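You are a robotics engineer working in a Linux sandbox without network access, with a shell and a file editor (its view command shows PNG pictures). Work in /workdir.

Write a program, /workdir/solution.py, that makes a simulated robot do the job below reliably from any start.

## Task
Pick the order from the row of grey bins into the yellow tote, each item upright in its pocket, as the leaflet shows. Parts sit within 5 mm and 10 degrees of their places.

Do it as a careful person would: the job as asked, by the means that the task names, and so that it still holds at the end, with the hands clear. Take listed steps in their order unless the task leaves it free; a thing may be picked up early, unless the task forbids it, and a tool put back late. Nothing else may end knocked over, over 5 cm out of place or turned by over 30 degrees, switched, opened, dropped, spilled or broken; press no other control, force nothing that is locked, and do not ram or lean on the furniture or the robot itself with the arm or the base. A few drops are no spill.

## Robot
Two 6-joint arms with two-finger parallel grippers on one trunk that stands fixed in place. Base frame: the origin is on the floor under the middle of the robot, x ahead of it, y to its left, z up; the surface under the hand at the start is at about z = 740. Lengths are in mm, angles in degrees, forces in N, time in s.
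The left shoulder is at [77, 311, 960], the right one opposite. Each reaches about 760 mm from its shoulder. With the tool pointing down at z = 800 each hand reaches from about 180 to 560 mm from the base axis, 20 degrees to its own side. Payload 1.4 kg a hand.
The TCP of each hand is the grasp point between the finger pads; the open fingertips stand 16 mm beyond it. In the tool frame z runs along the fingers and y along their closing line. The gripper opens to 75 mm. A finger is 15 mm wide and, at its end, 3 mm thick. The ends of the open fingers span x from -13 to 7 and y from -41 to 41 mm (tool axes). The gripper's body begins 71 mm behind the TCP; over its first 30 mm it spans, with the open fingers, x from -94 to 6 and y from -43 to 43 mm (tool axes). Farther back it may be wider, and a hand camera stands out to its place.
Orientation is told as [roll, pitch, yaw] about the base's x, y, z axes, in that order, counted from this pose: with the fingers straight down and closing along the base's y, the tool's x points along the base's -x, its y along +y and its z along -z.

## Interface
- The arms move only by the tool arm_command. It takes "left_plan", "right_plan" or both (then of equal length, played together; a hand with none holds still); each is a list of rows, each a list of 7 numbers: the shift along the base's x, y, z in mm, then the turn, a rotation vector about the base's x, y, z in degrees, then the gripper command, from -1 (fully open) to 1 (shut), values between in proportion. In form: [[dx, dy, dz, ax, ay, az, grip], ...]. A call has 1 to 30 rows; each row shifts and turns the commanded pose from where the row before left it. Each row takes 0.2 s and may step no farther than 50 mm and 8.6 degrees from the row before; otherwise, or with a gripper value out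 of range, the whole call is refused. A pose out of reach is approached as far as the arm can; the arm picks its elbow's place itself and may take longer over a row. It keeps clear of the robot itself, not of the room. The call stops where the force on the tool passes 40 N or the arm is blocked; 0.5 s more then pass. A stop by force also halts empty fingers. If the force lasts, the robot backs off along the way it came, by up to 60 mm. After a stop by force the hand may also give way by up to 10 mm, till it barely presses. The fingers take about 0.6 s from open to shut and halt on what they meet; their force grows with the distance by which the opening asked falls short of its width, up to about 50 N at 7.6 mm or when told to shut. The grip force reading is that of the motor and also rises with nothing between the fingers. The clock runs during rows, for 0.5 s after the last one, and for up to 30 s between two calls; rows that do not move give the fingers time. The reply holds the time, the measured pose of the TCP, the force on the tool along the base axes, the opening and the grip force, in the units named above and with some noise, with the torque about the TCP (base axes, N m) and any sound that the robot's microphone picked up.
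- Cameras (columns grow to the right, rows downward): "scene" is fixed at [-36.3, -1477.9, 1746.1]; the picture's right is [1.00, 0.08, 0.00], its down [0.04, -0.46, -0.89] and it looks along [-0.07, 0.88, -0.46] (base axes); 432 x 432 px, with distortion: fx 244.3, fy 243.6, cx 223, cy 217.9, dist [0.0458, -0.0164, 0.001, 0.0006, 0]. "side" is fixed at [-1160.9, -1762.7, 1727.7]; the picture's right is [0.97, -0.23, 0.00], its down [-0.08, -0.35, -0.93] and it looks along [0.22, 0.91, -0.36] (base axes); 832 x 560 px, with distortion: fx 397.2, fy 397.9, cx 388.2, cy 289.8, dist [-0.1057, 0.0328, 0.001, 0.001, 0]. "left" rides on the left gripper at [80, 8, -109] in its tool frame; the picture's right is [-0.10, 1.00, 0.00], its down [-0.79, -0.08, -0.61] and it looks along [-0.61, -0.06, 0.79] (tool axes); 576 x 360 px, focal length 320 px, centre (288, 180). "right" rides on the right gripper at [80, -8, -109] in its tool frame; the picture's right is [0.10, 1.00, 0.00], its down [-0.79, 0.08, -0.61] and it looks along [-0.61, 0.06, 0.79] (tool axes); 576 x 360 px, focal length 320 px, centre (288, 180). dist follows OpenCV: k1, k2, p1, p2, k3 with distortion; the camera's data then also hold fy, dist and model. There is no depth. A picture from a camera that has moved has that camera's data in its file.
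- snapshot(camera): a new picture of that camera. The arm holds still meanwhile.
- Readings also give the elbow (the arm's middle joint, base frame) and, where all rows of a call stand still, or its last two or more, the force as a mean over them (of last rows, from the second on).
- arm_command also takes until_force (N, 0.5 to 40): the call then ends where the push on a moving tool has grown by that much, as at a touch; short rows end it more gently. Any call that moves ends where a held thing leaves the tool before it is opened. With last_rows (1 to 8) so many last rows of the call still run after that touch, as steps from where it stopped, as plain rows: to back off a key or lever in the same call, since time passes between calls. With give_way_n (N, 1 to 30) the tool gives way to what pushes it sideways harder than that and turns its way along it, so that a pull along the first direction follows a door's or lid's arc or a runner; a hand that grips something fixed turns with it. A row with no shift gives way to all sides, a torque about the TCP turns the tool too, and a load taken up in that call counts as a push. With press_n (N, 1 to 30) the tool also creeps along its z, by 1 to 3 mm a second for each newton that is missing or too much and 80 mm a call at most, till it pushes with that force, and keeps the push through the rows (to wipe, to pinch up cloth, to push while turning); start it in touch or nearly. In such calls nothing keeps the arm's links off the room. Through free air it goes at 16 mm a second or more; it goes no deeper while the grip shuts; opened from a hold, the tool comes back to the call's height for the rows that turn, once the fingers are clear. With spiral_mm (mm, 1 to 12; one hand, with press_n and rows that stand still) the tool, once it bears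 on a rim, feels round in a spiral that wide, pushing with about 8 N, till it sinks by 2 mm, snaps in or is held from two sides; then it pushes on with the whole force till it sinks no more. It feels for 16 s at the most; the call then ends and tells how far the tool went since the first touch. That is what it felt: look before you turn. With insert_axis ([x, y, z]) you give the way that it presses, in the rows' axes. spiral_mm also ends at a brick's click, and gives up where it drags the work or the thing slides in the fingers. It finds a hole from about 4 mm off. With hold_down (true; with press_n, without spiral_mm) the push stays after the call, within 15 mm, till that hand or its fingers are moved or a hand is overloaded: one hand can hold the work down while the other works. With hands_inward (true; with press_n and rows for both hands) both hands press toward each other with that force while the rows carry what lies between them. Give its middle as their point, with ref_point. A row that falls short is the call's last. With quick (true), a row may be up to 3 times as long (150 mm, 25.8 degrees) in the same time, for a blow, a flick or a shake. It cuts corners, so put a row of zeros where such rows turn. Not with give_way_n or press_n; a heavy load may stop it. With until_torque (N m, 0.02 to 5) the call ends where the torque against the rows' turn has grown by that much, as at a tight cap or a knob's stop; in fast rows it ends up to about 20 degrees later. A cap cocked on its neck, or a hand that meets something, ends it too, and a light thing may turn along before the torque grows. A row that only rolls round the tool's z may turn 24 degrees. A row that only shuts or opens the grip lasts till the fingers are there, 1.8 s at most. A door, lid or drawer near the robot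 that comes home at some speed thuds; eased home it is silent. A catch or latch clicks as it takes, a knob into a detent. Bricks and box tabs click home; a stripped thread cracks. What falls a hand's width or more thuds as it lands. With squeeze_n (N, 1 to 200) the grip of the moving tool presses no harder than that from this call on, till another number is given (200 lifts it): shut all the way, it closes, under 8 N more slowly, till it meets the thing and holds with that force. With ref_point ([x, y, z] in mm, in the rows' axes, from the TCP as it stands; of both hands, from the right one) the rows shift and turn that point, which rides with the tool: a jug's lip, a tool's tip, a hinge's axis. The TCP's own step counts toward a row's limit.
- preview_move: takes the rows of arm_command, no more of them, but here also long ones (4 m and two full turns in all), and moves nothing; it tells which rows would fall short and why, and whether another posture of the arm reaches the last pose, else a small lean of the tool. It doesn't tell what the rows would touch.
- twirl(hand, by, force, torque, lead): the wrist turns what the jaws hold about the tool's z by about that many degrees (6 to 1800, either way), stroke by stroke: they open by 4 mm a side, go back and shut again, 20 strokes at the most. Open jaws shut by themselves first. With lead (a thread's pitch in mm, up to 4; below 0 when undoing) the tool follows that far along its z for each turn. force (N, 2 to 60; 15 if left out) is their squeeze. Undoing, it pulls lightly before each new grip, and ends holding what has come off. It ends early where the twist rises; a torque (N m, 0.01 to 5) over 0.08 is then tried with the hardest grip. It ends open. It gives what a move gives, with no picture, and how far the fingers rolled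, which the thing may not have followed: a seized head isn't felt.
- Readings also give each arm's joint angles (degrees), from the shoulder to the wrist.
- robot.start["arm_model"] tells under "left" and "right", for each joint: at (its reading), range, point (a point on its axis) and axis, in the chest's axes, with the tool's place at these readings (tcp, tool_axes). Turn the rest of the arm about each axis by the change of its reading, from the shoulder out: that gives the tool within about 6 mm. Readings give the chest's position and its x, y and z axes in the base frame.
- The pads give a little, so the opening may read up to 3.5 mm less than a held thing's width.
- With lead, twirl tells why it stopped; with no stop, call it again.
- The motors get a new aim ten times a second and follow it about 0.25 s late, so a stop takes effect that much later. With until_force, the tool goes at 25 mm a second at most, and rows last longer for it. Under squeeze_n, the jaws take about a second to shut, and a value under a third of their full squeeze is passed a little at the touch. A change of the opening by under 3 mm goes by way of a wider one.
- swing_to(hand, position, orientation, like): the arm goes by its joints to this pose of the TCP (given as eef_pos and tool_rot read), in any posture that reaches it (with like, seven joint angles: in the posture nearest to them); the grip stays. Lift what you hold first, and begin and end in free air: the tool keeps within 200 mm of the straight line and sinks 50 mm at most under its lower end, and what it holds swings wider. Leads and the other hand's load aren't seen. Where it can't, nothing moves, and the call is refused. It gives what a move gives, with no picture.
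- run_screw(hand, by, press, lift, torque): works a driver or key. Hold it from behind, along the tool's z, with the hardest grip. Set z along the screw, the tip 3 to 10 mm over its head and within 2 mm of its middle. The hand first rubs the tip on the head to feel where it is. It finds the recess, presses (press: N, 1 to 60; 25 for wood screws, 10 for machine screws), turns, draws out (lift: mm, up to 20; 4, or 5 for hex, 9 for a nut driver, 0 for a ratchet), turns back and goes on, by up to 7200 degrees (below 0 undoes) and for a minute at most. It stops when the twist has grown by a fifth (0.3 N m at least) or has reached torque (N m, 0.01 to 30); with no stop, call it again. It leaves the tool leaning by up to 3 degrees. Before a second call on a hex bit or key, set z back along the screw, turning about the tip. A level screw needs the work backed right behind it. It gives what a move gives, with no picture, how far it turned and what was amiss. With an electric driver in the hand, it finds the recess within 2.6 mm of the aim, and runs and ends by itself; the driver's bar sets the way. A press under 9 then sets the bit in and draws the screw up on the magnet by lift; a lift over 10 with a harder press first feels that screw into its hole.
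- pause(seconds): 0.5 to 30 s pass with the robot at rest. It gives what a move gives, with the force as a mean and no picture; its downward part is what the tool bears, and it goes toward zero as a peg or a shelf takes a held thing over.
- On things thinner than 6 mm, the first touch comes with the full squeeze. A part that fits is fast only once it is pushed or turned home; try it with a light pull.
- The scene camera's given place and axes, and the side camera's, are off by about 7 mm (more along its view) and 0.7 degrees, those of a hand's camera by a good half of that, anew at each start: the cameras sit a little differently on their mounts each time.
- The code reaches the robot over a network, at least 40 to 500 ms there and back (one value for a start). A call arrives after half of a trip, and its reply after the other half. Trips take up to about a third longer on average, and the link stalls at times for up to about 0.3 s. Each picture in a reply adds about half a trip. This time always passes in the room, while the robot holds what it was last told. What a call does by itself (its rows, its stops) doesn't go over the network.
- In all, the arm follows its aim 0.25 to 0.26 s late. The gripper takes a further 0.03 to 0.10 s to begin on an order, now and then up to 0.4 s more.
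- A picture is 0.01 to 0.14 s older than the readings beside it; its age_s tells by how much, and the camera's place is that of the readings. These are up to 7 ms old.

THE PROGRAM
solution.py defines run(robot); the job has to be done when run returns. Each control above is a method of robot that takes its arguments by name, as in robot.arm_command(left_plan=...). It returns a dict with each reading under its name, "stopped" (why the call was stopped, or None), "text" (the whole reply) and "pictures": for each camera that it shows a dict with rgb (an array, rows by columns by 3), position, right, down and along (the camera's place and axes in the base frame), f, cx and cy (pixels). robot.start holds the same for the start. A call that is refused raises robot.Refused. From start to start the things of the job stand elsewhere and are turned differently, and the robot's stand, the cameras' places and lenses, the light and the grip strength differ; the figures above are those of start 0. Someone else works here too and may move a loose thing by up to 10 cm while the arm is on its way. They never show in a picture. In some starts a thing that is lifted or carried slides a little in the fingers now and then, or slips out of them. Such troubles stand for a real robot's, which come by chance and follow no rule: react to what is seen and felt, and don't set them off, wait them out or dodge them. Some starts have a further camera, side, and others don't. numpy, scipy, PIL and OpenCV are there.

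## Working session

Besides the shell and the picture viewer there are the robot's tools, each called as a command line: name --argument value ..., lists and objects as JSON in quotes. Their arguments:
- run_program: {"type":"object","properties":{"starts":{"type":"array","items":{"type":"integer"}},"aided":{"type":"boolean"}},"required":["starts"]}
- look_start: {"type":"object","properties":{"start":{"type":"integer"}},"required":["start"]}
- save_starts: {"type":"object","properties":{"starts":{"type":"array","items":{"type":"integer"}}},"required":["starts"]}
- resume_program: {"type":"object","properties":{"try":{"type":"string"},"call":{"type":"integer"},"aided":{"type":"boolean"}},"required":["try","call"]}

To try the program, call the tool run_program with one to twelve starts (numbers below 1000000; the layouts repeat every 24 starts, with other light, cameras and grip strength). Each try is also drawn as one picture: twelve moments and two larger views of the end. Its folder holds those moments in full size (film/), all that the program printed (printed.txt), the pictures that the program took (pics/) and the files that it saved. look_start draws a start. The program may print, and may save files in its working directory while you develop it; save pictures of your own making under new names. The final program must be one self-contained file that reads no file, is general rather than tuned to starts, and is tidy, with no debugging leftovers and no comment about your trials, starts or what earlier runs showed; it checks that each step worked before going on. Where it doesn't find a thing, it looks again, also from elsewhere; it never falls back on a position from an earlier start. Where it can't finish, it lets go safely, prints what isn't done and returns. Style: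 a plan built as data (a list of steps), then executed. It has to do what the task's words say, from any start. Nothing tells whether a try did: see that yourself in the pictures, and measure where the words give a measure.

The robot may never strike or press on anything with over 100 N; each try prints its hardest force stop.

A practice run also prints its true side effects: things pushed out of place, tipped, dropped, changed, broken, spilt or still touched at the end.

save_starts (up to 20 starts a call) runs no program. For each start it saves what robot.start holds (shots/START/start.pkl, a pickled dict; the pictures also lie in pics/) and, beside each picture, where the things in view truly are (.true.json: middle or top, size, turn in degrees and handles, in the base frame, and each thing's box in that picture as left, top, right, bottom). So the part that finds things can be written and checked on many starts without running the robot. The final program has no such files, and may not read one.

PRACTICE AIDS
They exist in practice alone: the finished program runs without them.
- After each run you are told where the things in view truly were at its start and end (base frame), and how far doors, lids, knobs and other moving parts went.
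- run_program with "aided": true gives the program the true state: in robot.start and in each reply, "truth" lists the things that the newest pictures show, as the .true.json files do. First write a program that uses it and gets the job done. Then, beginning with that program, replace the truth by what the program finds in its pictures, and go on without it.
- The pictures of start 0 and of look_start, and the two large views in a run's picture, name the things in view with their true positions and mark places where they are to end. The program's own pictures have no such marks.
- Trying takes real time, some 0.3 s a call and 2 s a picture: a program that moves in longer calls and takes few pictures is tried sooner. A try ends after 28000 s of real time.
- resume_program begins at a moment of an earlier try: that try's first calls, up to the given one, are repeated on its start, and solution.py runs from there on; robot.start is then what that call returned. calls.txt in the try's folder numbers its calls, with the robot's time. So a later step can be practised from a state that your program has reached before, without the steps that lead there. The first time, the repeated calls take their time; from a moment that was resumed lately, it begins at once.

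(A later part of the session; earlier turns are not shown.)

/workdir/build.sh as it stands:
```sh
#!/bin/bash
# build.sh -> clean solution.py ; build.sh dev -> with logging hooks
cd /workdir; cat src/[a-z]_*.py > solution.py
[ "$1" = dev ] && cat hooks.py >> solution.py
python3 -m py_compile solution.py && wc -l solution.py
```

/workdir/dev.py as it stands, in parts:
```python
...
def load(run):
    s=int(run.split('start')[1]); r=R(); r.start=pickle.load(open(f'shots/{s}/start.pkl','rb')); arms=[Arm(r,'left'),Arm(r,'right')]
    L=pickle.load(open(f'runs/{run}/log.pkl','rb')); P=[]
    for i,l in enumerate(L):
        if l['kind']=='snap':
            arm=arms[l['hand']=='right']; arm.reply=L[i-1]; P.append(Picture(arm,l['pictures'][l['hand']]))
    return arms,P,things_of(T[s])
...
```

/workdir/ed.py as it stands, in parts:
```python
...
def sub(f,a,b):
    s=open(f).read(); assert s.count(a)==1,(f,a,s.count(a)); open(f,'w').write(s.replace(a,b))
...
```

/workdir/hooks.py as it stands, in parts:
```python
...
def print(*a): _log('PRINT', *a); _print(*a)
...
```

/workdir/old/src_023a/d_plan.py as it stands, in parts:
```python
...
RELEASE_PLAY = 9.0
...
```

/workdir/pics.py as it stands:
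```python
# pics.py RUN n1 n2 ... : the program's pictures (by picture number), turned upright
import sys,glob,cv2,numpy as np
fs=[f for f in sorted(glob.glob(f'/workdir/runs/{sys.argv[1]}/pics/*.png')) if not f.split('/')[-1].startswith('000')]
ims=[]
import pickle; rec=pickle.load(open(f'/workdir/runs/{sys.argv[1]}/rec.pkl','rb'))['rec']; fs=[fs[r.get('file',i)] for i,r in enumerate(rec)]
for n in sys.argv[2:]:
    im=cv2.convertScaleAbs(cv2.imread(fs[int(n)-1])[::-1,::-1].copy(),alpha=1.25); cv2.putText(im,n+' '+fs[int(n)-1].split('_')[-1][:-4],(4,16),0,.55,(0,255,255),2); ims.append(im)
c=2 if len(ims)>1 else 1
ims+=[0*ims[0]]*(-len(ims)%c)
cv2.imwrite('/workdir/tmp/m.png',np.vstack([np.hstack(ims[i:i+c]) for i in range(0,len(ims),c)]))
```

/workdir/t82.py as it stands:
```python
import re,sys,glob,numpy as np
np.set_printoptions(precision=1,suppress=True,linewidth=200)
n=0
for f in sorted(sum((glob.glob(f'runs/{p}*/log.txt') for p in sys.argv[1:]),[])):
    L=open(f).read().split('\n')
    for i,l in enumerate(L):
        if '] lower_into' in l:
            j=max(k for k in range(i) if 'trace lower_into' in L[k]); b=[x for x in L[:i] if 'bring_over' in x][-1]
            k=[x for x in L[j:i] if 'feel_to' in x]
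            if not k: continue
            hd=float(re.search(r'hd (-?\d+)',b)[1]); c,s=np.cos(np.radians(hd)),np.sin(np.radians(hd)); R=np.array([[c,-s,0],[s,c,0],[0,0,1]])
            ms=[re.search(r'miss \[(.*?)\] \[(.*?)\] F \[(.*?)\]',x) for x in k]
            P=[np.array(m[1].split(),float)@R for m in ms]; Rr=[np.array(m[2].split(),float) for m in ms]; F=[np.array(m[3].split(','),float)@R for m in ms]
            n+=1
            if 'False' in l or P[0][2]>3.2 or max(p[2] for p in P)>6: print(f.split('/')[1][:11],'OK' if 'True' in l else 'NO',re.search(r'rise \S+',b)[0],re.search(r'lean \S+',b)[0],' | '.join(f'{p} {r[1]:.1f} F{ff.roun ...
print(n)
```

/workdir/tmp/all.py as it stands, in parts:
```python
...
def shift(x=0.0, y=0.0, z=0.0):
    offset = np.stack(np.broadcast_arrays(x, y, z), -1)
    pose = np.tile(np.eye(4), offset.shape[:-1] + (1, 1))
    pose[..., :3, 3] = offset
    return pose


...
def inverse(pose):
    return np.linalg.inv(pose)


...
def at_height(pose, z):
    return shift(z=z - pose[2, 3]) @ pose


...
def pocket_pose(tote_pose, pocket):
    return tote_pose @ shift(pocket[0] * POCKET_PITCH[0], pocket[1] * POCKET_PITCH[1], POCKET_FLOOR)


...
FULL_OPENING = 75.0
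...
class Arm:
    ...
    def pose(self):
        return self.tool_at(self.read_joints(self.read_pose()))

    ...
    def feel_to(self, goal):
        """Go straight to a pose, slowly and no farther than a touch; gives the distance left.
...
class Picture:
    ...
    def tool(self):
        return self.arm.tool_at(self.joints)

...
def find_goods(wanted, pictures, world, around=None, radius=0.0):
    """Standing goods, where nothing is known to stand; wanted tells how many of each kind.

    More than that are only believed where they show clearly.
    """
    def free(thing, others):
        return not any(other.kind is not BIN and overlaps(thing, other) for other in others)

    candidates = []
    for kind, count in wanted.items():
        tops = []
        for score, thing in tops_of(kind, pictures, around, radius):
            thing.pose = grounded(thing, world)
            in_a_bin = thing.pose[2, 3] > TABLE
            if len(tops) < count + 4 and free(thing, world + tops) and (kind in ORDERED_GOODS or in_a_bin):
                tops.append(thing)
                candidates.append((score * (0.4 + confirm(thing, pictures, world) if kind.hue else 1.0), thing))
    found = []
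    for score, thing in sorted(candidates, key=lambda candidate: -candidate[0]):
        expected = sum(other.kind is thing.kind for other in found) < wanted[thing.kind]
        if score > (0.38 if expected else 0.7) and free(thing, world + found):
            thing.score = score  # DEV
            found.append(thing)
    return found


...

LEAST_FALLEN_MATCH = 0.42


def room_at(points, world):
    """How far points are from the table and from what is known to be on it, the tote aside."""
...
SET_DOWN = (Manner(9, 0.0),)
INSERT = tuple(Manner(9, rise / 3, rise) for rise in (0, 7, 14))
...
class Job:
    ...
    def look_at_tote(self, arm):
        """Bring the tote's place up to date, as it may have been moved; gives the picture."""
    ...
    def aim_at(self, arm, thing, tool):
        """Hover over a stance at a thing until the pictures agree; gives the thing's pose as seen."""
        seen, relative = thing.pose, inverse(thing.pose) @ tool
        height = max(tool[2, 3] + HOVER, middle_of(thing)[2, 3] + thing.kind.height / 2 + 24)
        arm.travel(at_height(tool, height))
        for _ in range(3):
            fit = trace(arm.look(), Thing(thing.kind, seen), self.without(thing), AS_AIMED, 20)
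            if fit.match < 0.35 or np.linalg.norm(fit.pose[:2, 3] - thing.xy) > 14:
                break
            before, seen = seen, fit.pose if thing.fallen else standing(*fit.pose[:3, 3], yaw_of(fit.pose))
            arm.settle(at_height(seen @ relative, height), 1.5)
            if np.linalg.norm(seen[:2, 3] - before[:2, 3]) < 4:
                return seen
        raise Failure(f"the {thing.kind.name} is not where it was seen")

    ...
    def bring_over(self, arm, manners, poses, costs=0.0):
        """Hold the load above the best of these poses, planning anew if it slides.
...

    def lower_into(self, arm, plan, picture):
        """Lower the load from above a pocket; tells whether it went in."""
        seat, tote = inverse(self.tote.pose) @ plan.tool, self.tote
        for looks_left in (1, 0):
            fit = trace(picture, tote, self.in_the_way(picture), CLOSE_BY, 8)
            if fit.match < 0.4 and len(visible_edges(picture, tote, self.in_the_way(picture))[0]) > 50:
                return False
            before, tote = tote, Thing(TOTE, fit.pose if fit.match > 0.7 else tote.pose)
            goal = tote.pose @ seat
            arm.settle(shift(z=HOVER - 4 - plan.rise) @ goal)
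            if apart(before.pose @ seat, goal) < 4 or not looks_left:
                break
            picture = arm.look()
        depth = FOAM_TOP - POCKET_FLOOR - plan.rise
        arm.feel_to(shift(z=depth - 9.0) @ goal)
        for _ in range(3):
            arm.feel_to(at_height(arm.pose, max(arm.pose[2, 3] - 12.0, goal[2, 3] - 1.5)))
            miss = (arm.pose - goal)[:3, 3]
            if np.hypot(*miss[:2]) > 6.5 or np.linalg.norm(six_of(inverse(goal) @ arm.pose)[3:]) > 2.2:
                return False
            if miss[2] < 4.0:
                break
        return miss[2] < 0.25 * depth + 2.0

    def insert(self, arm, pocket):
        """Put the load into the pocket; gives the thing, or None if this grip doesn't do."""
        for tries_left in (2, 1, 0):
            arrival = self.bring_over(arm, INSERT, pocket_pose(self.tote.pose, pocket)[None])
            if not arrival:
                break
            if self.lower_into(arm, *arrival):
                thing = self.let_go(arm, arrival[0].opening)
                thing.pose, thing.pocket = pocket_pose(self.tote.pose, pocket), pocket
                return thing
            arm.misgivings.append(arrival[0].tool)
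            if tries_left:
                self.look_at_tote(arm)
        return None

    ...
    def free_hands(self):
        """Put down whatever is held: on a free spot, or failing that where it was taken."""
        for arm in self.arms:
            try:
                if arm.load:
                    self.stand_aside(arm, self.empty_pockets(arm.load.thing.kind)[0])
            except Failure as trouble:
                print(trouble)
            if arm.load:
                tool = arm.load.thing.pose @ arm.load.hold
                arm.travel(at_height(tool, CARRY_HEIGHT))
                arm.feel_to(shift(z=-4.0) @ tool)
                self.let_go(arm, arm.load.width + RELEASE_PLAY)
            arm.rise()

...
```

```bash
cd /workdir && cat ed.py && python3 - <<'E'
from ed import *
sub(E,'''    def lower_into(self, arm, plan, picture):
        """Lower the load from above a pocket; tells whether it went in."""
        seat, tote = inverse(self.tote.pose) @ plan.tool, self.tote
''','''    def lower_into(self, arm, plan, picture, short):
        """Lower the load from above a pocket; tells whether it went in.

        A leaning hand gives way outward where the load meets the rim, so it stays a little short.
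        """
        inward = plan.tool[:3, 2] * (-1, -1, 0)
        seat, tote = inverse(self.tote.pose) @ shift(*(short * inward)) @ plan.tool, self.tote
''')
sub(E,'''        for _ in range(3):
            arm.feel_to(at_height(arm.pose, max(arm.pose[2, 3] - 12.0, goal[2, 3] - 1.5)))
''','''        for back in (2.0, 0.0, 0.0):
            arm.feel_to(shift(*(back * inward)) @ at_height(arm.pose, max(arm.pose[2, 3] - 12.0, goal[2, 3] - 1.5)))
''')
sub(E,'''        for tries_left in (2, 1, 0):
            arrival = self.bring_over(arm, INSERT, pocket_pose(self.tote.pose, pocket)[None])
            if not arrival:
                break
            if self.lower_into(arm, *arrival):
''','''        for attempt, short in enumerate((1.3, 3.5, 0.0)):
            if attempt:
                self.look_at_tote(arm)
            arrival = self.bring_over(arm, INSERT, pocket_pose(self.tote.pose, pocket)[None])
            if not arrival:
                break
            if self.lower_into(arm, *arrival, short):
''')
sub(E,'''            arm.misgivings.append(arrival[0].tool)
            if tries_left:
                self.look_at_tote(arm)
        return None''','''            arm.misgivings.append(arrival[0].tool)
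        return None''')
sub(E,'arm.load.width + RELEASE_PLAY','min(arm.load.width + SET_DOWN[0].play, FULL_OPENING)')
sub(C,'''            thing.score = score  # DEV
''','')
sub(C,'''LEAST_FALLEN_MATCH = 0.42


def room_at''','''LEAST_FALLEN_MATCH = 0.42       # the share of its edges that has to be found


def room_at''')
E
cat > lint.py <<'E'
# undefined / unused names in the clean build
import ast,builtins,glob,re
src=''.join(open(f).read() for f in sorted(glob.glob('/workdir/src/[a-z]_*.py'))); t=ast.parse(src)
import symtable
top=symtable.symtable(src,'x','exec'); G={s.get_name() for s in top.get_symbols() if s.is_assigned() or s.is_imported() or s.is_namespace()}
def walk(tb):
    for s in tb.get_symbols():
        if s.is_referenced() and s.is_global() and s.get_name() not in G and not hasattr(builtins,s.get_name()): print('undefined',s.get_name(),tb.get_name())
        if tb is not top and tb.get_type()=='function' and s.is_local() and not s.is_referenced() and not s.is_free() and s.get_name() not in('_','self','.0') and not any(s.get_name() in [x.get_name() for x in c.get_symbols()] for c in tb.get_children()): print('unused local',s.get_name(),tb.get_name())
    for c in tb.get_children(): walk(c)
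walk(top)
names=G|{n.name for n in ast.walk(t) if isinstance(n,ast.FunctionDef)}
for n in sorted(names):
    if len(re.findall(r'\b'+n+r'\b',src))<2 and not n.startswith('__'): print('unused',n)
print('long lines',[(i+1,len(l)) for i,l in enumerate(src.split('\n')) if len(l)>120])
E
python3 lint.py
```

```text
A,B,C,D,E='/workdir/src/a_base.py','/workdir/src/b_arm.py','/workdir/src/c_see.py','/workdir/src/d_plan.py','/workdir/src/e_job.py'
H='/workdir/hooks.py'
def sub(f,a,b):
    s=open(f).read(); assert s.count(a)==1,(f,a,s.count(a)); open(f,'w').write(s.replace(a,b))
def between(f,a,b,new):
    s=open(f).read(); assert s.count(a)==1,(f,a,s.count(a)); i=s.index(a); j=s.index(b,i+1) if b else len(s); open(f,'w').write(s[:i]+new+s[j:])
unused local first play
unused local points body_room
unused local twist view_of
unused local heading view_of
unused local distance view_of
unused local sign free
unused local out outline
unused local tangent outline
unused local tint find_edges
unused local lines find_edges
unused local along find_edges
unused local scale residuals
unused local view residuals
unused local tool trace_held
unused local world trace_jointly
unused local reach trace_jointly
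unused local outer hand_spheres
unused local width stances
unused local its_wanted grip_costs
unused local quarter grip_costs
unused local thing without
unused local kind loose
unused local kind empty_pockets
unused local filled empty_pockets
unused local arm make_way_for
unused local back tote_view
unused local z tote_view
unused local lean tote_view
unused local twist tote_view
unused local heading tote_view
unused local distance tote_view
unused local pocket choose_thing
unused local box outside
unused local rims room_to_pull
unused local places pull
unused local offset pull
unused local kind build_plan
unused run
long lines [(996, 124), (1035, 125), (1222, 125), (1276, 125), (1577, 124)]
```

```bash
cd /workdir && sed -i '/unused local/d' lint.py && ./build.sh dev && cp -r src old/src_027
```

```text
1984 solution.py
```

run_program --starts '[43,44,46,57,49,50,53,54,56,65]' --aided true

```text
start 43: the program ran to its end; ended at 839 s after 473 calls; force stops 0; side effects: none; picture: runs/027_start43/film.png
truly, at the start (base frame, mm): order tote middle [593.0, 105.0, 762.0], turned 98.0 degrees; mint tin middle [419.0, -59.0, 787.0], turned -125.0 degrees; vitamin jar middle [494.0, 515.0, 783.0], turned -111.0 degrees; crayon box middle [355.0, -256.0, 790.0], turned -16.0 degrees; crayon box middle [503.0, -207.0, 786.0], turned -20.0 degrees; vitamin jar middle [338.0, 382.0, 787.0], turned -91.0 degrees; vitamin jar middle [425.0, 587.0, 783.0], turned -7.0 degrees; mint tin middle [423.0, 26.0, 787.0], turned -43.0 degrees; fairy light box middle [386.0, 234.0, 789.0], turned 109.0 degrees; fairy light box middle [541.0, 373.0, 785.0], turned 144.0 degrees; zinc jar middle [333.0, 468.0, 787.0], turned -67.0 degrees; chalk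 box middle [405.0, -326.0, 786.0], turned -88.0 degrees; fourth pick bin middle [374.0, -281.0, 772.0], turned -92.0 degrees; first pick bin middle [369.0, 428.0, 772.0], turned -87.0 degrees; second pick bin middle [363.0, 204.0, 772.0], turned -86.0 degrees; liquorice tin middle [352.0, -59.0, 787.0], turned -137.0 degrees
truly, at the end (base frame, mm): order tote middle [593.0, 105.0, 762.0], turned 98.0 degrees; mint tin middle [549.0, 99.0, 789.0], turned 117.0 degrees; mint tin middle [654.0, -28.0, 789.0], turned -116.0 degrees; vitamin jar middle [634.0, 111.0, 789.0], turned -151.0 degrees; crayon box middle [615.0, 246.0, 792.0], turned 98.0 degrees; crayon box middle [625.0, 180.0, 792.0], turned 98.0 degrees; vitamin jar middle [560.0, 30.0, 789.0], turned -163.0 degrees; vitamin jar middle [569.0, -37.0, 789.0], turned -71.0 degrees; mint tin middle [644.0, 43.0, 789.0], turned -47.0 degrees; fairy light box middle [531.0, 236.0, 791.0], turned 8.0 degrees; fairy light box middle [540.0, 167.0, 791.0], turned 98.0 degrees; first pick bin middle [369.0, 428.0, 772.0], turned -87.0 degrees; chalk box middle [405.0, -326.0, 786.0], turned -88.0 degrees; fourth pick bin middle [374.0, -281.0, 772.0], turned -92.0 degrees; second pick bin middle [363.0, 204.0, 772.0], turned -86.0 degrees; balm middle [400.0, -775.0, 771.0], turned -90.0 degrees
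put vitamin jar 1 into its pocket: the vitamin jar is not where it was seen

start 44: the program ran to its end; ended at 670 s after 439 calls; force stops 0; side effects: none; picture: runs/027_start44/film.png
truly, at the start (base frame, mm): order tote middle [588.0, 45.0, 762.0], turned -89.0 degrees; mint tin middle [415.0, -91.0, 787.0], turned 118.0 degrees; mint tin middle [581.0, -190.0, 783.0], turned -71.0 degrees; vitamin jar middle [565.0, 282.0, 783.0], turned -163.0 degrees; crayon box middle [327.0, -277.0, 790.0], turned -87.0 degrees; crayon box middle [332.0, -363.0, 790.0], turned -89.0 degrees; vitamin jar middle [359.0, 401.0, 787.0], turned -93.0 degrees; vitamin jar middle [646.0, 320.0, 783.0], turned -39.0 degrees; mint tin middle [487.0, -251.0, 783.0], turned 4.0 degrees; fairy light box middle [439.0, 221.0, 789.0], turned 29.0 degrees; fairy light box middle [370.0, 132.0, 789.0], turned -11.0 degrees; liquorice tin middle [333.0, -97.0, 787.0], turned -137.0 degrees; third pick bin middle [368.0, -51.0, 772.0], turned -89.0 degrees; zinc jar middle [356.0, 486.0, 787.0], turned -69.0 degrees; fourth pick bin middle [363.0, -316.0, 772.0], turned -85.0 degrees; first pick bin middle [391.0, 446.0, 772.0], turned -89.0 degrees
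truly, at the end (base frame, mm): order tote middle [588.0, 45.0, 762.0], turned -89.0 degrees; mint tin middle [544.0, 182.0, 789.0], turned 119.0 degrees; mint tin middle [629.0, 46.0, 789.0], turned -65.0 degrees; vitamin jar middle [627.0, 184.0, 789.0], turned 176.0 degrees; crayon box middle [545.0, -93.0, 792.0], turned -89.0 degrees; vitamin jar middle [543.0, 45.0, 789.0], turned -123.0 degrees; vitamin jar middle [628.0, 116.0, 789.0], turned -62.0 degrees; mint tin middle [542.0, 113.0, 789.0], turned 98.0 degrees; fairy light box middle [630.0, -21.0, 791.0], turned 1.0 degrees; fairy light box middle [631.0, -92.0, 791.0], turned 1.0 degrees; zinc jar middle [356.0, 486.0, 787.0], turned -69.0 degrees; chalk box middle [399.0, -357.0, 786.0], turned -81.0 degrees; first pick bin middle [391.0, 446.0, 772.0], turned -89.0 degrees; fourth pick bin middle [363.0, -316.0, 772.0], turned -85.0 degrees; second pick bin middle [400.0, 161.0, 772.0], turned -91.0 degrees; liquorice tin middle [333.0, -97.0, 787.0], turned -137.0 degrees
put vitamin jar 3 into its pocket: the vitamin jar is not where it was seen

start 46: the program ran to its end; ended at 637 s after 393 calls; force stops 0; side effects: none; picture: runs/027_start46/film.png
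truly, at the start (base frame, mm): order tote middle [608.0, 91.0, 762.0], turned -82.0 degrees; mint tin middle [327.0, 6.0, 787.0], turned -99.0 degrees; mint tin middle [391.0, -80.0, 787.0], turned -126.0 degrees; vitamin jar middle [504.0, 589.0, 783.0], turned 177.0 degrees; crayon box middle [346.0, -208.0, 790.0], turned -92.0 degrees; crayon box middle [509.0, -457.0, 786.0], turned -23.0 degrees; vitamin jar middle [408.0, 612.0, 783.0], turned 58.0 degrees; vitamin jar middle [613.0, 433.0, 783.0], turned 88.0 degrees; mint tin middle [406.0, 23.0, 787.0], turned 48.0 degrees; fairy light box middle [365.0, 201.0, 789.0], turned -151.0 degrees; fairy light box middle [611.0, 350.0, 785.0], turned -57.0 degrees; liquorice tin middle [324.0, -79.0, 787.0], turned -138.0 degrees; zinc jar middle [343.0, 481.0, 787.0], turned -70.0 degrees; third pick bin middle [360.0, -35.0, 772.0], turned -91.0 degrees; first pick bin middle [378.0, 440.0, 772.0], turned -90.0 degrees; fourth pick bin middle [378.0, -250.0, 772.0], turned -90.0 degrees
truly, at the end (base frame, mm): order tote middle [608.0, 91.0, 762.0], turned -82.0 degrees; mint tin middle [650.0, 97.0, 789.0], turned -79.0 degrees; mint tin middle [556.0, 154.0, 789.0], turned 174.0 degrees; vitamin jar middle [631.0, 233.0, 789.0], turned 144.0 degrees; crayon box middle [573.0, 18.0, 792.0], turned -82.0 degrees; crayon box middle [582.0, -53.0, 792.0], turned -83.0 degrees; vitamin jar middle [640.0, 164.0, 789.0], turned 22.0 degrees; vitamin jar middle [564.0, 86.0, 789.0], turned 28.0 degrees; mint tin middle [547.0, 222.0, 789.0], turned 77.0 degrees; fairy light box middle [667.0, -41.0, 791.0], turned -173.0 degrees; fairy light box middle [659.0, 27.0, 791.0], turned 9.0 degrees; zinc jar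 middle [343.0, 481.0, 787.0], turned -70.0 degrees; first pick bin middle [378.0, 440.0, 772.0], turned -90.0 degrees; chalk box middle [411.0, -294.0, 786.0], turned -86.0 degrees; fourth pick bin middle [378.0, -250.0, 772.0], turned -90.0 degrees; second pick bin middle [396.0, 204.0, 772.0], turned -89.0 degrees

start 57: the program ran to its end; ended at 826 s after 499 calls; force stops 0; side effects: none; picture: runs/027_start57/film.png
truly, at the start (base frame, mm): order tote middle [629.0, 108.0, 762.0], turned -88.0 degrees; mint tin middle [394.0, 26.0, 787.0], turned -30.0 degrees; mint tin middle [469.0, -65.0, 787.0], turned -124.0 degrees; vitamin jar middle [466.0, 451.0, 787.0], turned -74.0 degrees; crayon box middle [425.0, -215.0, 790.0], turned -66.0 degrees; crayon box middle [555.0, -128.0, 786.0], turned 46.0 degrees; vitamin jar middle [393.0, 409.0, 787.0], turned 168.0 degrees; vitamin jar middle [658.0, 385.0, 783.0], turned 96.0 degrees; mint tin middle [471.0, 20.0, 787.0], turned -42.0 degrees; fairy light box middle [576.0, 367.0, 785.0], turned 45.0 degrees; fairy light box middle [374.0, 288.0, 789.0], turned 53.0 degrees; liquorice tin middle [401.0, -66.0, 787.0], turned -137.0 degrees; zinc jar middle [381.0, 521.0, 787.0], turned -58.0 degrees; third pick bin middle [436.0, -21.0, 772.0], turned -90.0 degrees; first pick bin middle [423.0, 488.0, 772.0], turned -78.0 degrees; fourth pick bin middle [415.0, -268.0, 772.0], turned -98.0 degrees
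truly, at the end (base frame, mm): order tote middle [629.0, 108.0, 762.0], turned -88.0 degrees; mint tin middle [582.0, 244.0, 789.0], turned -23.0 degrees; mint tin middle [582.0, 176.0, 789.0], turned -138.0 degrees; vitamin jar middle [667.0, 247.0, 789.0], turned -105.0 degrees; crayon box middle [587.0, 37.0, 792.0], turned -88.0 degrees; crayon box middle [589.0, -29.0, 792.0], turned 92.0 degrees; vitamin jar middle [585.0, 108.0, 789.0], turned 172.0 degrees; vitamin jar middle [669.0, 180.0, 789.0], turned 83.0 degrees; mint tin middle [672.0, 111.0, 789.0], turned -49.0 degrees; fairy light box middle [673.0, 42.0, 791.0], turned 2.0 degrees; fairy light box middle [676.0, -27.0, 791.0], turned 91.0 degrees; zinc jar middle [381.0, 521.0, 787.0], turned -58.0 degrees; first pick bin middle [423.0, 488.0, 772.0], turned -78.0 degrees; chalk box middle [442.0, -316.0, 786.0], turned -94.0 degrees; fourth pick bin middle [415.0, -268.0, 772.0], turned -98.0 degrees; second pick bin middle [406.0, 235.0, 772.0], turned -86.0 degrees
put mint tin 2 into its pocket: the mint tin is not where it was seen

start 49: the program ran to its end; ended at 1309 s after 686 calls; force stops 0; side effects: none; picture: runs/027_start49/film.png
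truly, at the start (base frame, mm): order tote middle [667.0, 143.0, 762.0], turned -89.0 degrees; mint tin middle [432.0, 58.0, 787.0], turned -100.0 degrees; mint tin middle [673.0, -179.0, 783.0], turned -41.0 degrees; vitamin jar middle [457.0, 464.0, 787.0], turned -33.0 degrees; crayon box middle [431.0, -133.0, 790.0], turned 146.0 degrees; crayon box middle [361.0, -330.0, 786.0], turned 176.0 degrees; vitamin jar middle [466.0, 567.0, 787.0], turned -31.0 degrees; vitamin jar middle [710.0, 453.0, 783.0], turned 122.0 degrees; mint tin middle [501.0, 55.0, 787.0], turned -45.0 degrees; fairy light box middle [413.0, 347.0, 789.0], turned -168.0 degrees; fairy light box middle [368.0, 260.0, 789.0], turned 48.0 degrees; bulb box middle [436.0, 250.0, 783.0], turned -87.0 degrees; second pick bin middle [402.0, 292.0, 772.0], turned -88.0 degrees; chalk box middle [461.0, -244.0, 786.0], turned -86.0 degrees; fourth pick bin middle [428.0, -200.0, 772.0], turned -90.0 degrees; liquorice tin middle [427.0, -28.0, 787.0], turned -140.0 degrees
truly, at the end (base frame, mm): order tote middle [628.0, 144.0, 762.0], turned -88.0 degrees; mint tin middle [584.0, 212.0, 789.0], turned -92.0 degrees; mint tin middle [670.0, 145.0, 789.0], turned -43.0 degrees; vitamin jar middle [585.0, 142.0, 789.0], turned -157.0 degrees; crayon box middle [587.0, 72.0, 792.0], turned 92.0 degrees; crayon box middle [588.0, 4.0, 792.0], turned 92.0 degrees; vitamin jar middle [667.0, 282.0, 789.0], turned -55.0 degrees; vitamin jar middle [668.0, 213.0, 789.0], turned 103.0 degrees; mint tin middle [582.0, 279.0, 789.0], turned -39.0 degrees; fairy light box middle [671.0, 77.0, 791.0], turned -88.0 degrees; fairy light box middle [674.0, 9.0, 791.0], turned 92.0 degrees; zinc jar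 middle [386.0, 549.0, 787.0], turned -51.0 degrees; first pick bin middle [432.0, 521.0, 772.0], turned -71.0 degrees; second pick bin middle [402.0, 292.0, 772.0], turned -88.0 degrees; bulb box middle [436.0, 250.0, 783.0], turned -87.0 degrees; chalk box middle [461.0, -244.0, 786.0], turned -86.0 degrees
put mint tin 1 into its pocket: the mint tin slipped out of the fingers
put crayon box 2 into its pocket: the hand met something on its way to the crayon box

start 50: the program ran to its end; ended at 765 s after 404 calls; force stops 0; side effects: none; picture: runs/027_start50/film.png
truly, at the start (base frame, mm): order tote middle [626.0, -44.0, 762.0], turned -90.0 degrees; mint tin middle [383.0, -121.0, 787.0], turned -93.0 degrees; mint tin middle [601.0, -336.0, 783.0], turned 23.0 degrees; vitamin jar middle [417.0, 231.0, 787.0], turned 33.0 degrees; crayon box middle [464.0, -553.0, 786.0], turned -15.0 degrees; crayon box middle [375.0, -533.0, 786.0], turned -171.0 degrees; vitamin jar middle [602.0, 225.0, 783.0], turned 3.0 degrees; vitamin jar middle [442.0, 327.0, 787.0], turned -132.0 degrees; mint tin middle [465.0, -140.0, 787.0], turned 157.0 degrees; fairy light box middle [454.0, 113.0, 789.0], turned 131.0 degrees; fairy light box middle [401.0, 31.0, 789.0], turned 178.0 degrees; liquorice tin middle [388.0, -207.0, 787.0], turned -132.0 degrees; zinc jar middle [373.0, 324.0, 787.0], turned -69.0 degrees; third pick bin middle [420.0, -159.0, 772.0], turned -85.0 degrees; first pick bin middle [408.0, 284.0, 772.0], turned -89.0 degrees; fourth pick bin middle [428.0, -400.0, 772.0], turned -90.0 degrees
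truly, at the end (base frame, mm): order tote middle [626.0, -44.0, 762.0], turned -90.0 degrees; mint tin middle [582.0, 95.0, 789.0], turned -126.0 degrees; mint tin middle [669.0, -44.0, 789.0], turned 24.0 degrees; vitamin jar middle [669.0, 24.0, 789.0], turned -18.0 degrees; crayon box middle [582.0, -180.0, 792.0], turned 90.0 degrees; crayon box middle [584.0, -112.0, 792.0], turned -90.0 degrees; vitamin jar middle [668.0, 94.0, 789.0], turned 32.0 degrees; vitamin jar middle [582.0, -43.0, 789.0], turned 175.0 degrees; mint tin middle [582.0, 25.0, 789.0], turned -150.0 degrees; fairy light box middle [668.0, -182.0, 791.0], turned 89.0 degrees; fairy light box middle [668.0, -115.0, 791.0], turned 180.0 degrees; zinc jar middle [373.0, 324.0, 787.0], turned -69.0 degrees; chalk box middle [461.0, -445.0, 786.0], turned -86.0 degrees; fourth pick bin middle [428.0, -400.0, 772.0], turned -90.0 degrees; first pick bin middle [408.0, 284.0, 772.0], turned -89.0 degrees; liquorice tin middle [388.0, -207.0, 787.0], turned -132.0 degrees

start 53: the program ran to its end; ended at 892 s after 639 calls; force stops 0; side effects: none; picture: runs/027_start53/film.png
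truly, at the start (base frame, mm): order tote middle [597.0, -34.0, 762.0], turned -82.0 degrees; mint tin middle [338.0, -61.0, 787.0], turned -97.0 degrees; mint tin middle [415.0, -136.0, 787.0], turned 138.0 degrees; vitamin jar middle [389.0, 280.0, 787.0], turned -89.0 degrees; crayon box middle [386.0, -503.0, 786.0], turned 69.0 degrees; crayon box middle [515.0, -273.0, 786.0], turned 145.0 degrees; vitamin jar middle [321.0, 285.0, 787.0], turned -97.0 degrees; vitamin jar middle [525.0, 446.0, 783.0], turned -145.0 degrees; mint tin middle [407.0, -60.0, 787.0], turned -41.0 degrees; fairy light box middle [533.0, 237.0, 785.0], turned -173.0 degrees; fairy light box middle [339.0, 96.0, 789.0], turned 160.0 degrees; zinc jar middle [326.0, 370.0, 787.0], turned -74.0 degrees; liquorice tin middle [339.0, -147.0, 787.0], turned -136.0 degrees; first pick bin middle [358.0, 327.0, 772.0], turned -94.0 degrees; third pick bin middle [373.0, -101.0, 772.0], turned -89.0 degrees; fourth pick bin middle [378.0, -350.0, 772.0], turned -90.0 degrees
truly, at the end (base frame, mm): order tote middle [597.0, -34.0, 762.0], turned -82.0 degrees; mint tin middle [638.0, -27.0, 789.0], turned -104.0 degrees; mint tin middle [534.0, 97.0, 789.0], turned 124.0 degrees; vitamin jar middle [553.0, -40.0, 789.0], turned -130.0 degrees; crayon box middle [563.0, -108.0, 792.0], turned 98.0 degrees; crayon box middle [574.0, -177.0, 792.0], turned 98.0 degrees; vitamin jar middle [619.0, 108.0, 789.0], turned -99.0 degrees; vitamin jar middle [630.0, 42.0, 789.0], turned -160.0 degrees; mint tin middle [545.0, 30.0, 789.0], turned -92.0 degrees; fairy light box middle [648.0, -97.0, 791.0], turned 98.0 degrees; fairy light box middle [658.0, -165.0, 791.0], turned -172.0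 degrees; zinc jar middle [326.0, 370.0, 787.0], turned -74.0 degrees; chalk box middle [411.0, -395.0, 786.0], turned -86.0 degrees; first pick bin middle [358.0, 327.0, 772.0], turned -94.0 degrees; fourth pick bin middle [378.0, -350.0, 772.0], turned -90.0 degrees; liquorice tin middle [339.0, -147.0, 787.0], turned -136.0 degrees
put vitamin jar 3 into its pocket: the vitamin jar is not where it was seen
put mint tin 1 into its pocket: the mint tin is not where it was seen
put mint tin 1 into its pocket: the mint tin is not where it was seen

start 54: the program ran to its end; ended at 745 s after 463 calls; force stops 0; side effects: none; picture: runs/027_start54/film.png
truly, at the start (base frame, mm): order tote middle [661.0, -34.0, 762.0], turned -91.0 degrees; mint tin middle [675.0, -346.0, 783.0], turned 50.0 degrees; mint tin middle [554.0, -287.0, 783.0], turned 66.0 degrees; vitamin jar middle [460.0, 283.0, 787.0], turned -93.0 degrees; crayon box middle [407.0, -576.0, 786.0], turned -18.0 degrees; crayon box middle [449.0, -370.0, 790.0], turned -70.0 degrees; vitamin jar middle [331.0, 230.0, 783.0], turned 68.0 degrees; vitamin jar middle [564.0, 364.0, 783.0], turned 157.0 degrees; mint tin middle [463.0, -231.0, 787.0], turned -151.0 degrees; fairy light box middle [425.0, 113.0, 789.0], turned -175.0 degrees; fairy light box middle [660.0, 208.0, 785.0], turned 130.0 degrees; zinc jar middle [394.0, 331.0, 787.0], turned -70.0 degrees; first pick bin middle [428.0, 290.0, 772.0], turned -90.0 degrees; chalk box middle [451.0, -439.0, 786.0], turned -89.0 degrees; fourth pick bin middle [421.0, -393.0, 772.0], turned -93.0 degrees; liquorice tin middle [385.0, -210.0, 787.0], turned -144.0 degrees
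truly, at the end (base frame, mm): order tote middle [622.0, -35.0, 762.0], turned -91.0 degrees; mint tin middle [663.0, -35.0, 789.0], turned 48.0 degrees; mint tin middle [581.0, 104.0, 789.0], turned -5.0 degrees; vitamin jar middle [666.0, 102.0, 789.0], turned -107.0 degrees; crayon box middle [578.0, -102.0, 792.0], turned 89.0 degrees; crayon box middle [575.0, -172.0, 792.0], turned 89.0 degrees; vitamin jar middle [578.0, -33.0, 789.0], turned 34.0 degrees; vitamin jar middle [665.0, 35.0, 789.0], turned 113.0 degrees; mint tin middle [580.0, 34.0, 789.0], turned -87.0 degrees; fairy light box middle [662.0, -104.0, 791.0], turned 89.0 degrees; fairy light box middle [661.0, -174.0, 791.0], turned 90.0 degrees; chalk box middle [451.0, -439.0, 786.0], turned -89.0 degrees; zinc jar middle [394.0, 331.0, 787.0], turned -70.0 degrees; fourth pick bin middle [421.0, -393.0, 772.0], turned -93.0 degrees; first pick bin middle [428.0, 290.0, 772.0], turned -90.0 degrees; liquorice tin middle [385.0, -210.0, 787.0], turned -144.0 degrees

start 56: the program ran to its end; ended at 825 s after 488 calls; force stops 0; side effects: none; picture: runs/027_start56/film.png
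truly, at the start (base frame, mm): order tote middle [714.0, 25.0, 762.0], turned -84.0 degrees; mint tin middle [415.0, -10.0, 787.0], turned -88.0 degrees; mint tin middle [481.0, -110.0, 787.0], turned -126.0 degrees; vitamin jar middle [508.0, 438.0, 787.0], turned -59.0 degrees; crayon box middle [415.0, -379.0, 790.0], turned -92.0 degrees; crayon box middle [651.0, -296.0, 786.0], turned -9.0 degrees; vitamin jar middle [453.0, 338.0, 787.0], turned 123.0 degrees; vitamin jar middle [679.0, 361.0, 783.0], turned 78.0 degrees; mint tin middle [486.0, -25.0, 787.0], turned -43.0 degrees; fairy light box middle [492.0, 198.0, 789.0], turned 75.0 degrees; fairy light box middle [443.0, 111.0, 789.0], turned -97.0 degrees; liquorice tin middle [414.0, -110.0, 787.0], turned -138.0 degrees; zinc jar middle [428.0, 425.0, 787.0], turned -69.0 degrees; third pick bin middle [450.0, -65.0, 772.0], turned -91.0 degrees; first pick bin middle [463.0, 384.0, 772.0], turned -89.0 degrees; fourth pick bin middle [460.0, -325.0, 772.0], turned -95.0 degrees
truly, at the end (base frame, mm): order tote middle [686.0, 27.0, 762.0], turned -81.0 degrees; mint tin middle [728.0, 34.0, 789.0], turned -81.0 degrees; mint tin middle [632.0, 90.0, 789.0], turned -166.0 degrees; vitamin jar middle [641.0, 21.0, 789.0], turned -66.0 degrees; crayon box middle [652.0, -48.0, 792.0], turned -81.0 degrees; crayon box middle [664.0, -117.0, 792.0], turned -81.0 degrees; vitamin jar middle [716.0, 102.0, 789.0], turned 76.0 degrees; vitamin jar middle [705.0, 170.0, 789.0], turned 78.0 degrees; mint tin middle [620.0, 157.0, 789.0], turned -57.0 degrees; fairy light box middle [738.0, -33.0, 791.0], turned 99.0 degrees; fairy light box middle [748.0, -101.0, 791.0], turned -81.0 degrees;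 chalk box middle [489.0, -372.0, 786.0], turned -91.0 degrees; first pick bin middle [463.0, 384.0, 772.0], turned -89.0 degrees; fourth pick bin middle [460.0, -325.0, 772.0], turned -95.0 degrees; liquorice tin middle [414.0, -110.0, 787.0], turned -138.0 degrees; second pick bin middle [483.0, 152.0, 772.0], turned -96.0 degrees

start 65: the program ran to its end; ended at 856 s after 466 calls; force stops 0; side effects: none; picture: runs/027_start65/film.png
truly, at the start (base frame, mm): order tote middle [715.0, -27.0, 762.0], turned -90.0 degrees; mint tin middle [741.0, -264.0, 783.0], turned 152.0 degrees; mint tin middle [490.0, -158.0, 787.0], turned -124.0 degrees; vitamin jar middle [726.0, 371.0, 783.0], turned 128.0 degrees; crayon box middle [488.0, -304.0, 790.0], turned -146.0 degrees; crayon box middle [563.0, -497.0, 786.0], turned -42.0 degrees; vitamin jar middle [458.0, 305.0, 787.0], turned -12.0 degrees; vitamin jar middle [594.0, 259.0, 783.0], turned 66.0 degrees; mint tin middle [418.0, -83.0, 787.0], turned -158.0 degrees; fairy light box middle [382.0, 49.0, 785.0], turned -4.0 degrees; fairy light box middle [443.0, 64.0, 789.0], turned -90.0 degrees; zinc jar middle [425.0, 395.0, 787.0], turned -68.0 degrees; first pick bin middle [461.0, 355.0, 772.0], turned -89.0 degrees; chalk box middle [508.0, -376.0, 786.0], turned -82.0 degrees; fourth pick bin middle [473.0, -333.0, 772.0], turned -86.0 degrees; liquorice tin middle [422.0, -160.0, 787.0], turned -137.0 degrees
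truly, at the end (base frame, mm): order tote middle [675.0, -26.0, 762.0], turned -90.0 degrees; mint tin middle [741.0, -264.0, 783.0], turned 152.0 degrees; mint tin middle [490.0, -158.0, 787.0], turned -124.0 degrees; vitamin jar middle [718.0, 44.0, 789.0], turned 106.0 degrees; crayon box middle [488.0, -304.0, 790.0], turned -146.0 degrees; crayon box middle [563.0, -497.0, 786.0], turned -42.0 degrees; vitamin jar middle [484.0, 314.0, 766.0], turned 58.0 degrees; vitamin jar middle [716.0, 112.0, 789.0], turned 71.0 degrees; mint tin middle [418.0, -83.0, 787.0], turned -158.0 degrees; fairy light box middle [382.0, 49.0, 785.0], turned -4.0 degrees; fairy light box middle [443.0, 64.0, 789.0], turned -90.0 degrees; zinc jar middle [426.0, 395.0, 787.0], turned -68.0 degrees; first pick bin middle [462.0, 355.0, 772.0], turned -88.0 degrees; chalk box middle [508.0, -376.0, 786.0], turned -82.0 degrees; fourth pick bin middle [473.0, -333.0, 772.0], turned -86.0 degrees; liquorice tin middle [422.0, -160.0, 787.0], turned -137.0 degrees
put vitamin jar 3 into its pocket: the vitamin jar slipped out of the fingers
put vitamin jar 3 into its pocket: the fingers did not close on the vitamin jar
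put vitamin jar 3 into its pocket: there is no way to bring the vitamin jar into its pocket
put vitamin jar 3 into its pocket: there is no way to bring the vitamin jar into its pocket
put vitamin jar 3 into its pocket: there is no way to bring the vitamin jar into its pocket
Not done: put vitamin jar 3 into its pocket
Not done: put fairy light box 1 into its pocket
Not done: put fairy light box 2 into its pocket
Not done: put mint tin 1 into its pocket
Not done: put mint tin 2 into its pocket
Not done: put mint tin 3 into its pocket
Not done: put crayon box 1 into its pocket
Not done: put crayon box 2 into its pocket
```

```bash
cd /workdir && python3 judge.py 027 | cut -c1-150; n=$(grep -n "slipped" runs/027_start65/log.txt | head -1 | cut -d: -f1); sed -n "$((n-8)),$((n+45))p" runs/027_start65/log.txt | sed -E 's/ +/ /g' | cut -c1-200
```

```text
== 027_start43 [473   839] end cpu 90.7698188 in 10 asides 1 shots 1 short 5 stops 3
   [ 84   125] PRINT put vitamin jar 1 into its pocket: the vitamin jar is not where it was seen
   moved: pic 22 call 84  vitamin jar [502.0, 596.0, 783.0] -112.0 tilt 0
   moved: pic 80 call 407  crayon box [372.0, 27.0, 790.0] 45.0 tilt 0
== 027_start44 [439   670] end cpu 73.4509389 in 10 asides 0 shots 4 short 3 stops 6
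   [139   188] PRINT put vitamin jar 3 into its pocket: the vitamin jar is not where it was seen
   moved: pic 32 call 139  vitamin jar [415.0, 424.0, 787.0] -100.0 tilt 0
== 027_start46 [393   637] end cpu 62.3404996 in 10 asides 0 shots 2 short 4 stops 5
== 027_start49 [686  1309] end cpu 126.681642 in 10 asides 2 shots 4 short 12 stops 10
   [356   723] PRINT put mint tin 1 into its pocket: the mint tin slipped out of the fingers
   [583  1133] insert False cpu 0.1
   [605  1178] PRINT put crayon box 2 into its pocket: the hand met something on its way to the crayon box
   moved: pic 21 call 102  order tote [645.0, 144.0, 762.0] -89.0 tilt 0
   moved: pic 22 call 118  mint tin [463.0, 53.0, 787.0] -45.0 tilt 0
   moved: pic 24 call 124  mint tin [394.0, 56.0, 787.0] -100.0 tilt 0
   moved: pic 25 call 127  third pick bin [426.0, 14.0, 772.0] -92.0 tilt 0
   moved: pic 25 call 127  liquorice tin [389.0, -30.0, 787.0] -139.0 tilt 0
   moved: pic 35 call 179  order tote [628.0, 144.0, 762.0] -88.0 tilt 0
   moved: pic 63 call 361  mint tin [675.0, -181.0, 783.0] -52.0 tilt 0
   moved: pic 80 call 433  mint tin [568.0, -96.0, 783.0] -69.0 tilt 0
   moved: pic 105 call 597  crayon box [421.0, -171.0, 790.0] 60.0 tilt 0
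== 027_start50 [404   765] end cpu 59.7660405 in 10 asides 0 shots 3 short 8 stops 2
== 027_start53 [639   892] end cpu 117.387442 in 10 asides 1 shots 8 short 6 stops 4
   [147   222] PRINT put vitamin jar 3 into its pocket: the vitamin jar is not where it was seen
   [335   491] PRINT put mint tin 1 into its pocket: the mint tin is not where it was seen
   [398   557] PRINT put mint tin 1 into its pocket: the mint tin is not where it was seen
   moved: pic 32 call 147  vitamin jar [392.0, 370.0, 787.0] -80.0 tilt 0
   moved: pic 63 call 296  fairy light box [371.0, 155.0, 789.0] 135.0 tilt 0
== 027_start54 [463   745] end cpu 64.8774781 in 10 asides 1 shots 2 short 7 stops 10
   moved: pic 21 call 103  order tote [622.0, -35.0, 762.0] -91.0 tilt 0
   moved: pic 46 call 263  fairy light box [421.0, -147.0, 789.0] 135.0 tilt 0
== 027_start56 [488   825] end cpu 74.2115068 in 10 asides 2 shots 1 short 9 stops 10
   moved: pic 21 call 99  order tote [689.0, 28.0, 762.0] -81.0 tilt 0
   moved: pic 22 call 126  order tote [686.0, 27.0, 762.0] -81.0 tilt 0
   moved: pic 47 call 277  fairy light box [469.0, 179.0, 789.0] 120.0 tilt 0
   moved: pic 71 call 423  crayon box [441.0, -48.0, 790.0] -45.0 tilt 0
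== 027_start57 [499   826] end cpu 87.7231834 in 10 asides 1 shots 3 short 7 stops 8
   [316   522] PRINT put mint tin 2 into its pocket: the mint tin is not where it was seen
   moved: pic 48 call 246  fairy light box [541.0, 479.0, 785.0] 15.0 tilt 0
   moved: pic 59 call 316  mint tin [453.0, -33.0, 787.0] -124.0 tilt 0
== 027_start65 [466   856] end cpu 152.981850 in 2 asides 0 shots 0 short 6 stops 3
   [255   522] PRINT put vitamin jar 3 into its pocket: the vitamin jar slipped out of the fingers
   [314   618] PRINT put vitamin jar 3 into its pocket: the fingers did not close on the vitamin jar
   [365   692] PRINT put vitamin jar 3 into its pocket: there is no way to bring the vitamin jar into its pocket
   [415   769] PRINT put vitamin jar 3 into its pocket: there is no way to bring the vitamin jar into its pocket
   [465   849] PRINT put vitamin jar 3 into its pocket: there is no way to bring the vitamin jar into its pocket
   [466   856] PRINT Not done: put vitamin jar 3 into its pocket
   [466   856] PRINT Not done: put fairy light box 1 into its pocket
   [466   856] PRINT Not done: put fairy light box 2 into its pocket
   [466   856] PRINT Not done: put mint tin 1 into its pocket
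   [466   856] PRINT Not done: put mint tin 2 into its pocket
   [466   856] PRINT Not done: put mint tin 3 into its pocket
   [466   856] PRINT Not done: put crayon box 1 into its pocket
   [466   856] PRINT Not done: put crayon box 2 into its pocket
   moved: pic 21 call 101  order tote [697.0, -26.0, 762.0] -89.0 tilt 0
   moved: pic 22 call 126  order tote [680.0, -27.0, 762.0] -90.0 tilt 0
   moved: pic 23 call 153  order tote [677.0, -26.0, 762.0] -90.0 tilt 0
   moved: pic 37 call 258  vitamin jar [493.0, 290.0, 790.0] 9.0 tilt 39
   moved: pic 54 call 318  vitamin jar [484.0, 314.0, 766.0] 58.0 tilt 90
[243 501] choose_grip (0, -1) left Grip(lean=50, depth=12, quarter=0, short=0.0) True cpu 0.4
[243 501] stance cost 1.0 open 66.0 rise 0.0 [457.3 303.9 818. ] hd 42 lean 50 clear [10.7] room 44.1
[247 507] trace aim_at pic 36 vitamin match 0.97 n 59 change [ 0.6 1.6 1.5 0. -0. -0.6] at [457.9 305.5 745.5]
[249 511] settle l miss [-0. 0.1 -0.7] [ 0.1 0.2 -0.2] F [0.9, -0.6, 1.3] q [-10. 14. 128. 0. 36. -40.] cpu 0.0
[250 513] feel_to near l miss [-0.2 1.3 3.2] [ 0.2 0.1 -0.2] F [0.7, 0.0, 1.7] q [-10. 20. 131. -9. 36. -40.] cpu 0.0
[253 517] settle l miss [-0.1 0.2 0.1] [-0.1 -0.1 0. ] F [2.5, 0.1, -1.7] q [-10. 20. 131. -9. 36. -40.] cpu 0.0
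[254 519] set_fingers l 0.0 43.2 25.4 cpu 0.0
[255 522] reply stopped in row 5 (left hand): the held thing left the tool; the commanded pose is now the measured one
[255 522] PRINT put vitamin jar 3 into its pocket: the vitamin jar slipped out of the fingers
[295 563] trace find_tote pic 49 tote match 0.99 n 316 change [ 0.5 -1.9 -0.3 -0.1 0. -0.4] at [677.3 -28.4 739.7]
[295 563] fit_fallen 0.34 [505. 286.5 785.9] [-2.3 0.1 9.7]
[295 563] fit_fallen 0.88 [492.9 289.8 790.5] [ 5.7 -2.6 7.8]
[295 563] fit_fallen 0.31 [510.2 290.9 784. ] [ 1.6 2.9 -9.4]
[295 563] fit_fallen 0.33 [488. 285. 824.4] [ 7.5 -0.9 -6.6]
[295 563] fit_fallen 0.88 [493. 289.8 790.5] [ 5.7 -2.6 7.8]
[295 563] take_stock tot(677,-28,-90|0.00) vit(720,41,-90|0.00) vit(720,110,-90|0.00) bin(458,-115,90|0.00) bin(472,-332,93|0.00) bin(460,352,90|0.00) bin(478,110,90|0.00) cha(508,-375,98|0.00) cra(48
[295 563] fill ========= vitamin jar 3
[295 563] choose_thing vit/FALLEN39(468,301,-25|0.00) (0, -1) cpu 0.0
[299 592] refresh loose 8 cpu 0.3
[302 595] refresh loose 8 cpu 0.3
[305 598] refresh loose 8 cpu 0.3
[305 598] fit_fallen 0.86 [493.1 289.8 790.9] [ 5.7 -2.5 7.8]
[305 598] find_again vit/FALLEN39(469,301,-24|0.00) [493.1 289.8 790.9] [ 5.7 -2.5 7.8] cpu 2.0
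[305 598] choose_grip (0, -1) left Grip(lean=60, depth=43, quarter=0, short=np.float64(9.526279441628825)) True cpu 1.7
[305 598] stance cost 26.0 open 58.0 rise 0.0 [491.6 304.7 796.9] hd -24 lean 21 clear [0.2] room 65.1
[309 605] trace aim_at pic 53 vitamin match 0.93 n 101 change [-0.7 1. 0. -0. 0. 0.1] at [468. 301.8 757.3]
[310 607] settle l miss [ 1.3 -0.1 -0.4] [ 0.2 -0.3 0.1] F [-2.1, 0.1, -0.5] q [ 2. 30. 95. 35. -10. 24.] cpu 0.0
[311 611] feel_to near l miss [-0.6 -1.5 1.9] [0.2 0.1 0.3] F [-0.3, -0.9, 2.1] q [ 2. 35. 101. 23. -10. 24.] cpu 0.0
[312 612] settle l miss [-0.1 0.1 -0.4] [-0. 0.3 0.1] F [-2.5, 0.4, 1.7] q [ 2. 36. 101. 23. -9. 24.] cpu 0.0
[313 615] reply stopped in row 3 (left hand): the held thing left the tool; the commanded pose is now the measured one
[313 615] set_fingers l 0.0 0.0 39.3 cpu 0.0
[314 618] set_fingers l 58.0 58.1 0.1 cpu 0.0
[314 618] PRINT put vitamin jar 3 into its pocket: the fingers did not close on the vitamin jar
[355 660] trace find_tote pic 66 tote match 0.99 n 318 change [-0.2 -0.1 -0.4 -0.1 0.1 0. ] at [677.1 -28.5 739.6]
[355 660] fit_fallen 0.45 [484.6 307. 780.7] [-8.3 3.2 4.6]
[355 660] fit_fallen 0.42 [468.9 306.7 802.8] [-6.2 0.1 7.9]
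[355 660] fit_fallen 0.80 [484.4 314. 765.5] [ 8.5 -5.3 -0. ]
[355 660] fit_fallen 0.00 [491.9 300.4 783.9] [ 1.4 3.6 -9.2]
[355 660] fit_fallen 0.27 [476.6 290.8 790. ] [ 8.3 1.6 -5.3]
[355 660] take_stock tot(677,-28,-90|0.00) vit(720,41,-90|0.00) vit(720,110,-90|0.00) bin(462,355,93|0.00) bin(458,-115,90|0.00) bin(472,-332,93|0.00) bin(478,110,90|0.00) cha(508,-375,98|0.00) cra(56
[355 660] fill ========= vitamin jar 3
[355 660] choose_thing vit/FALLEN90(448,337,148|0.00) (0, -1) cpu 0.0
[359 686] refresh loose 8 cpu 0.3
[362 689] refresh loose 8 cpu 0.3
[365 692] refresh loose 8 cpu 0.3
[365 692] fit_fallen 0.81 [483. 313.8 768.6] [ 8.5 -5.3 0. ]
[365 692] find_again vit/FALLEN90(447,337,-32|0.00) [483. 313.8 768.6] [ 8.5 -5.3 0. ] cpu 2.0
[365 692] PRINT put vitamin jar 3 into its pocket: there is no way to bring the vitamin jar into its pocket
[405 736] trace find_tote pic 82 tote match 0.99 n 321 change [ 0.3 -0.4 -0.2 -0.1 -0. -0. ] at [677.5 -28.8 739.8]
[405 736] fit_fallen 0.00 [500.9 304.4 766.6] [ 7.7 -4. -4.9]
[405 736] fit_fallen 0.00 [496.2 308.9 765.6] [-4.1 0.1 9.1]
[405 736] fit_fallen 0.82 [485.2 314.2 764.9] [ 8.4 -5.4 0.1]
[405 736] fit_fallen 0.00 [497.1 302.6 771.4] [-3.7 -2.4 9. ]
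[405 736] fit_fallen 0.81 [485.3 314.2 764.8] [ 8.4 -5.4 0.1]
```

```bash
cd /workdir && python3 pics.py 027_start65 50 53 67 68
```

```text
(no output)
```

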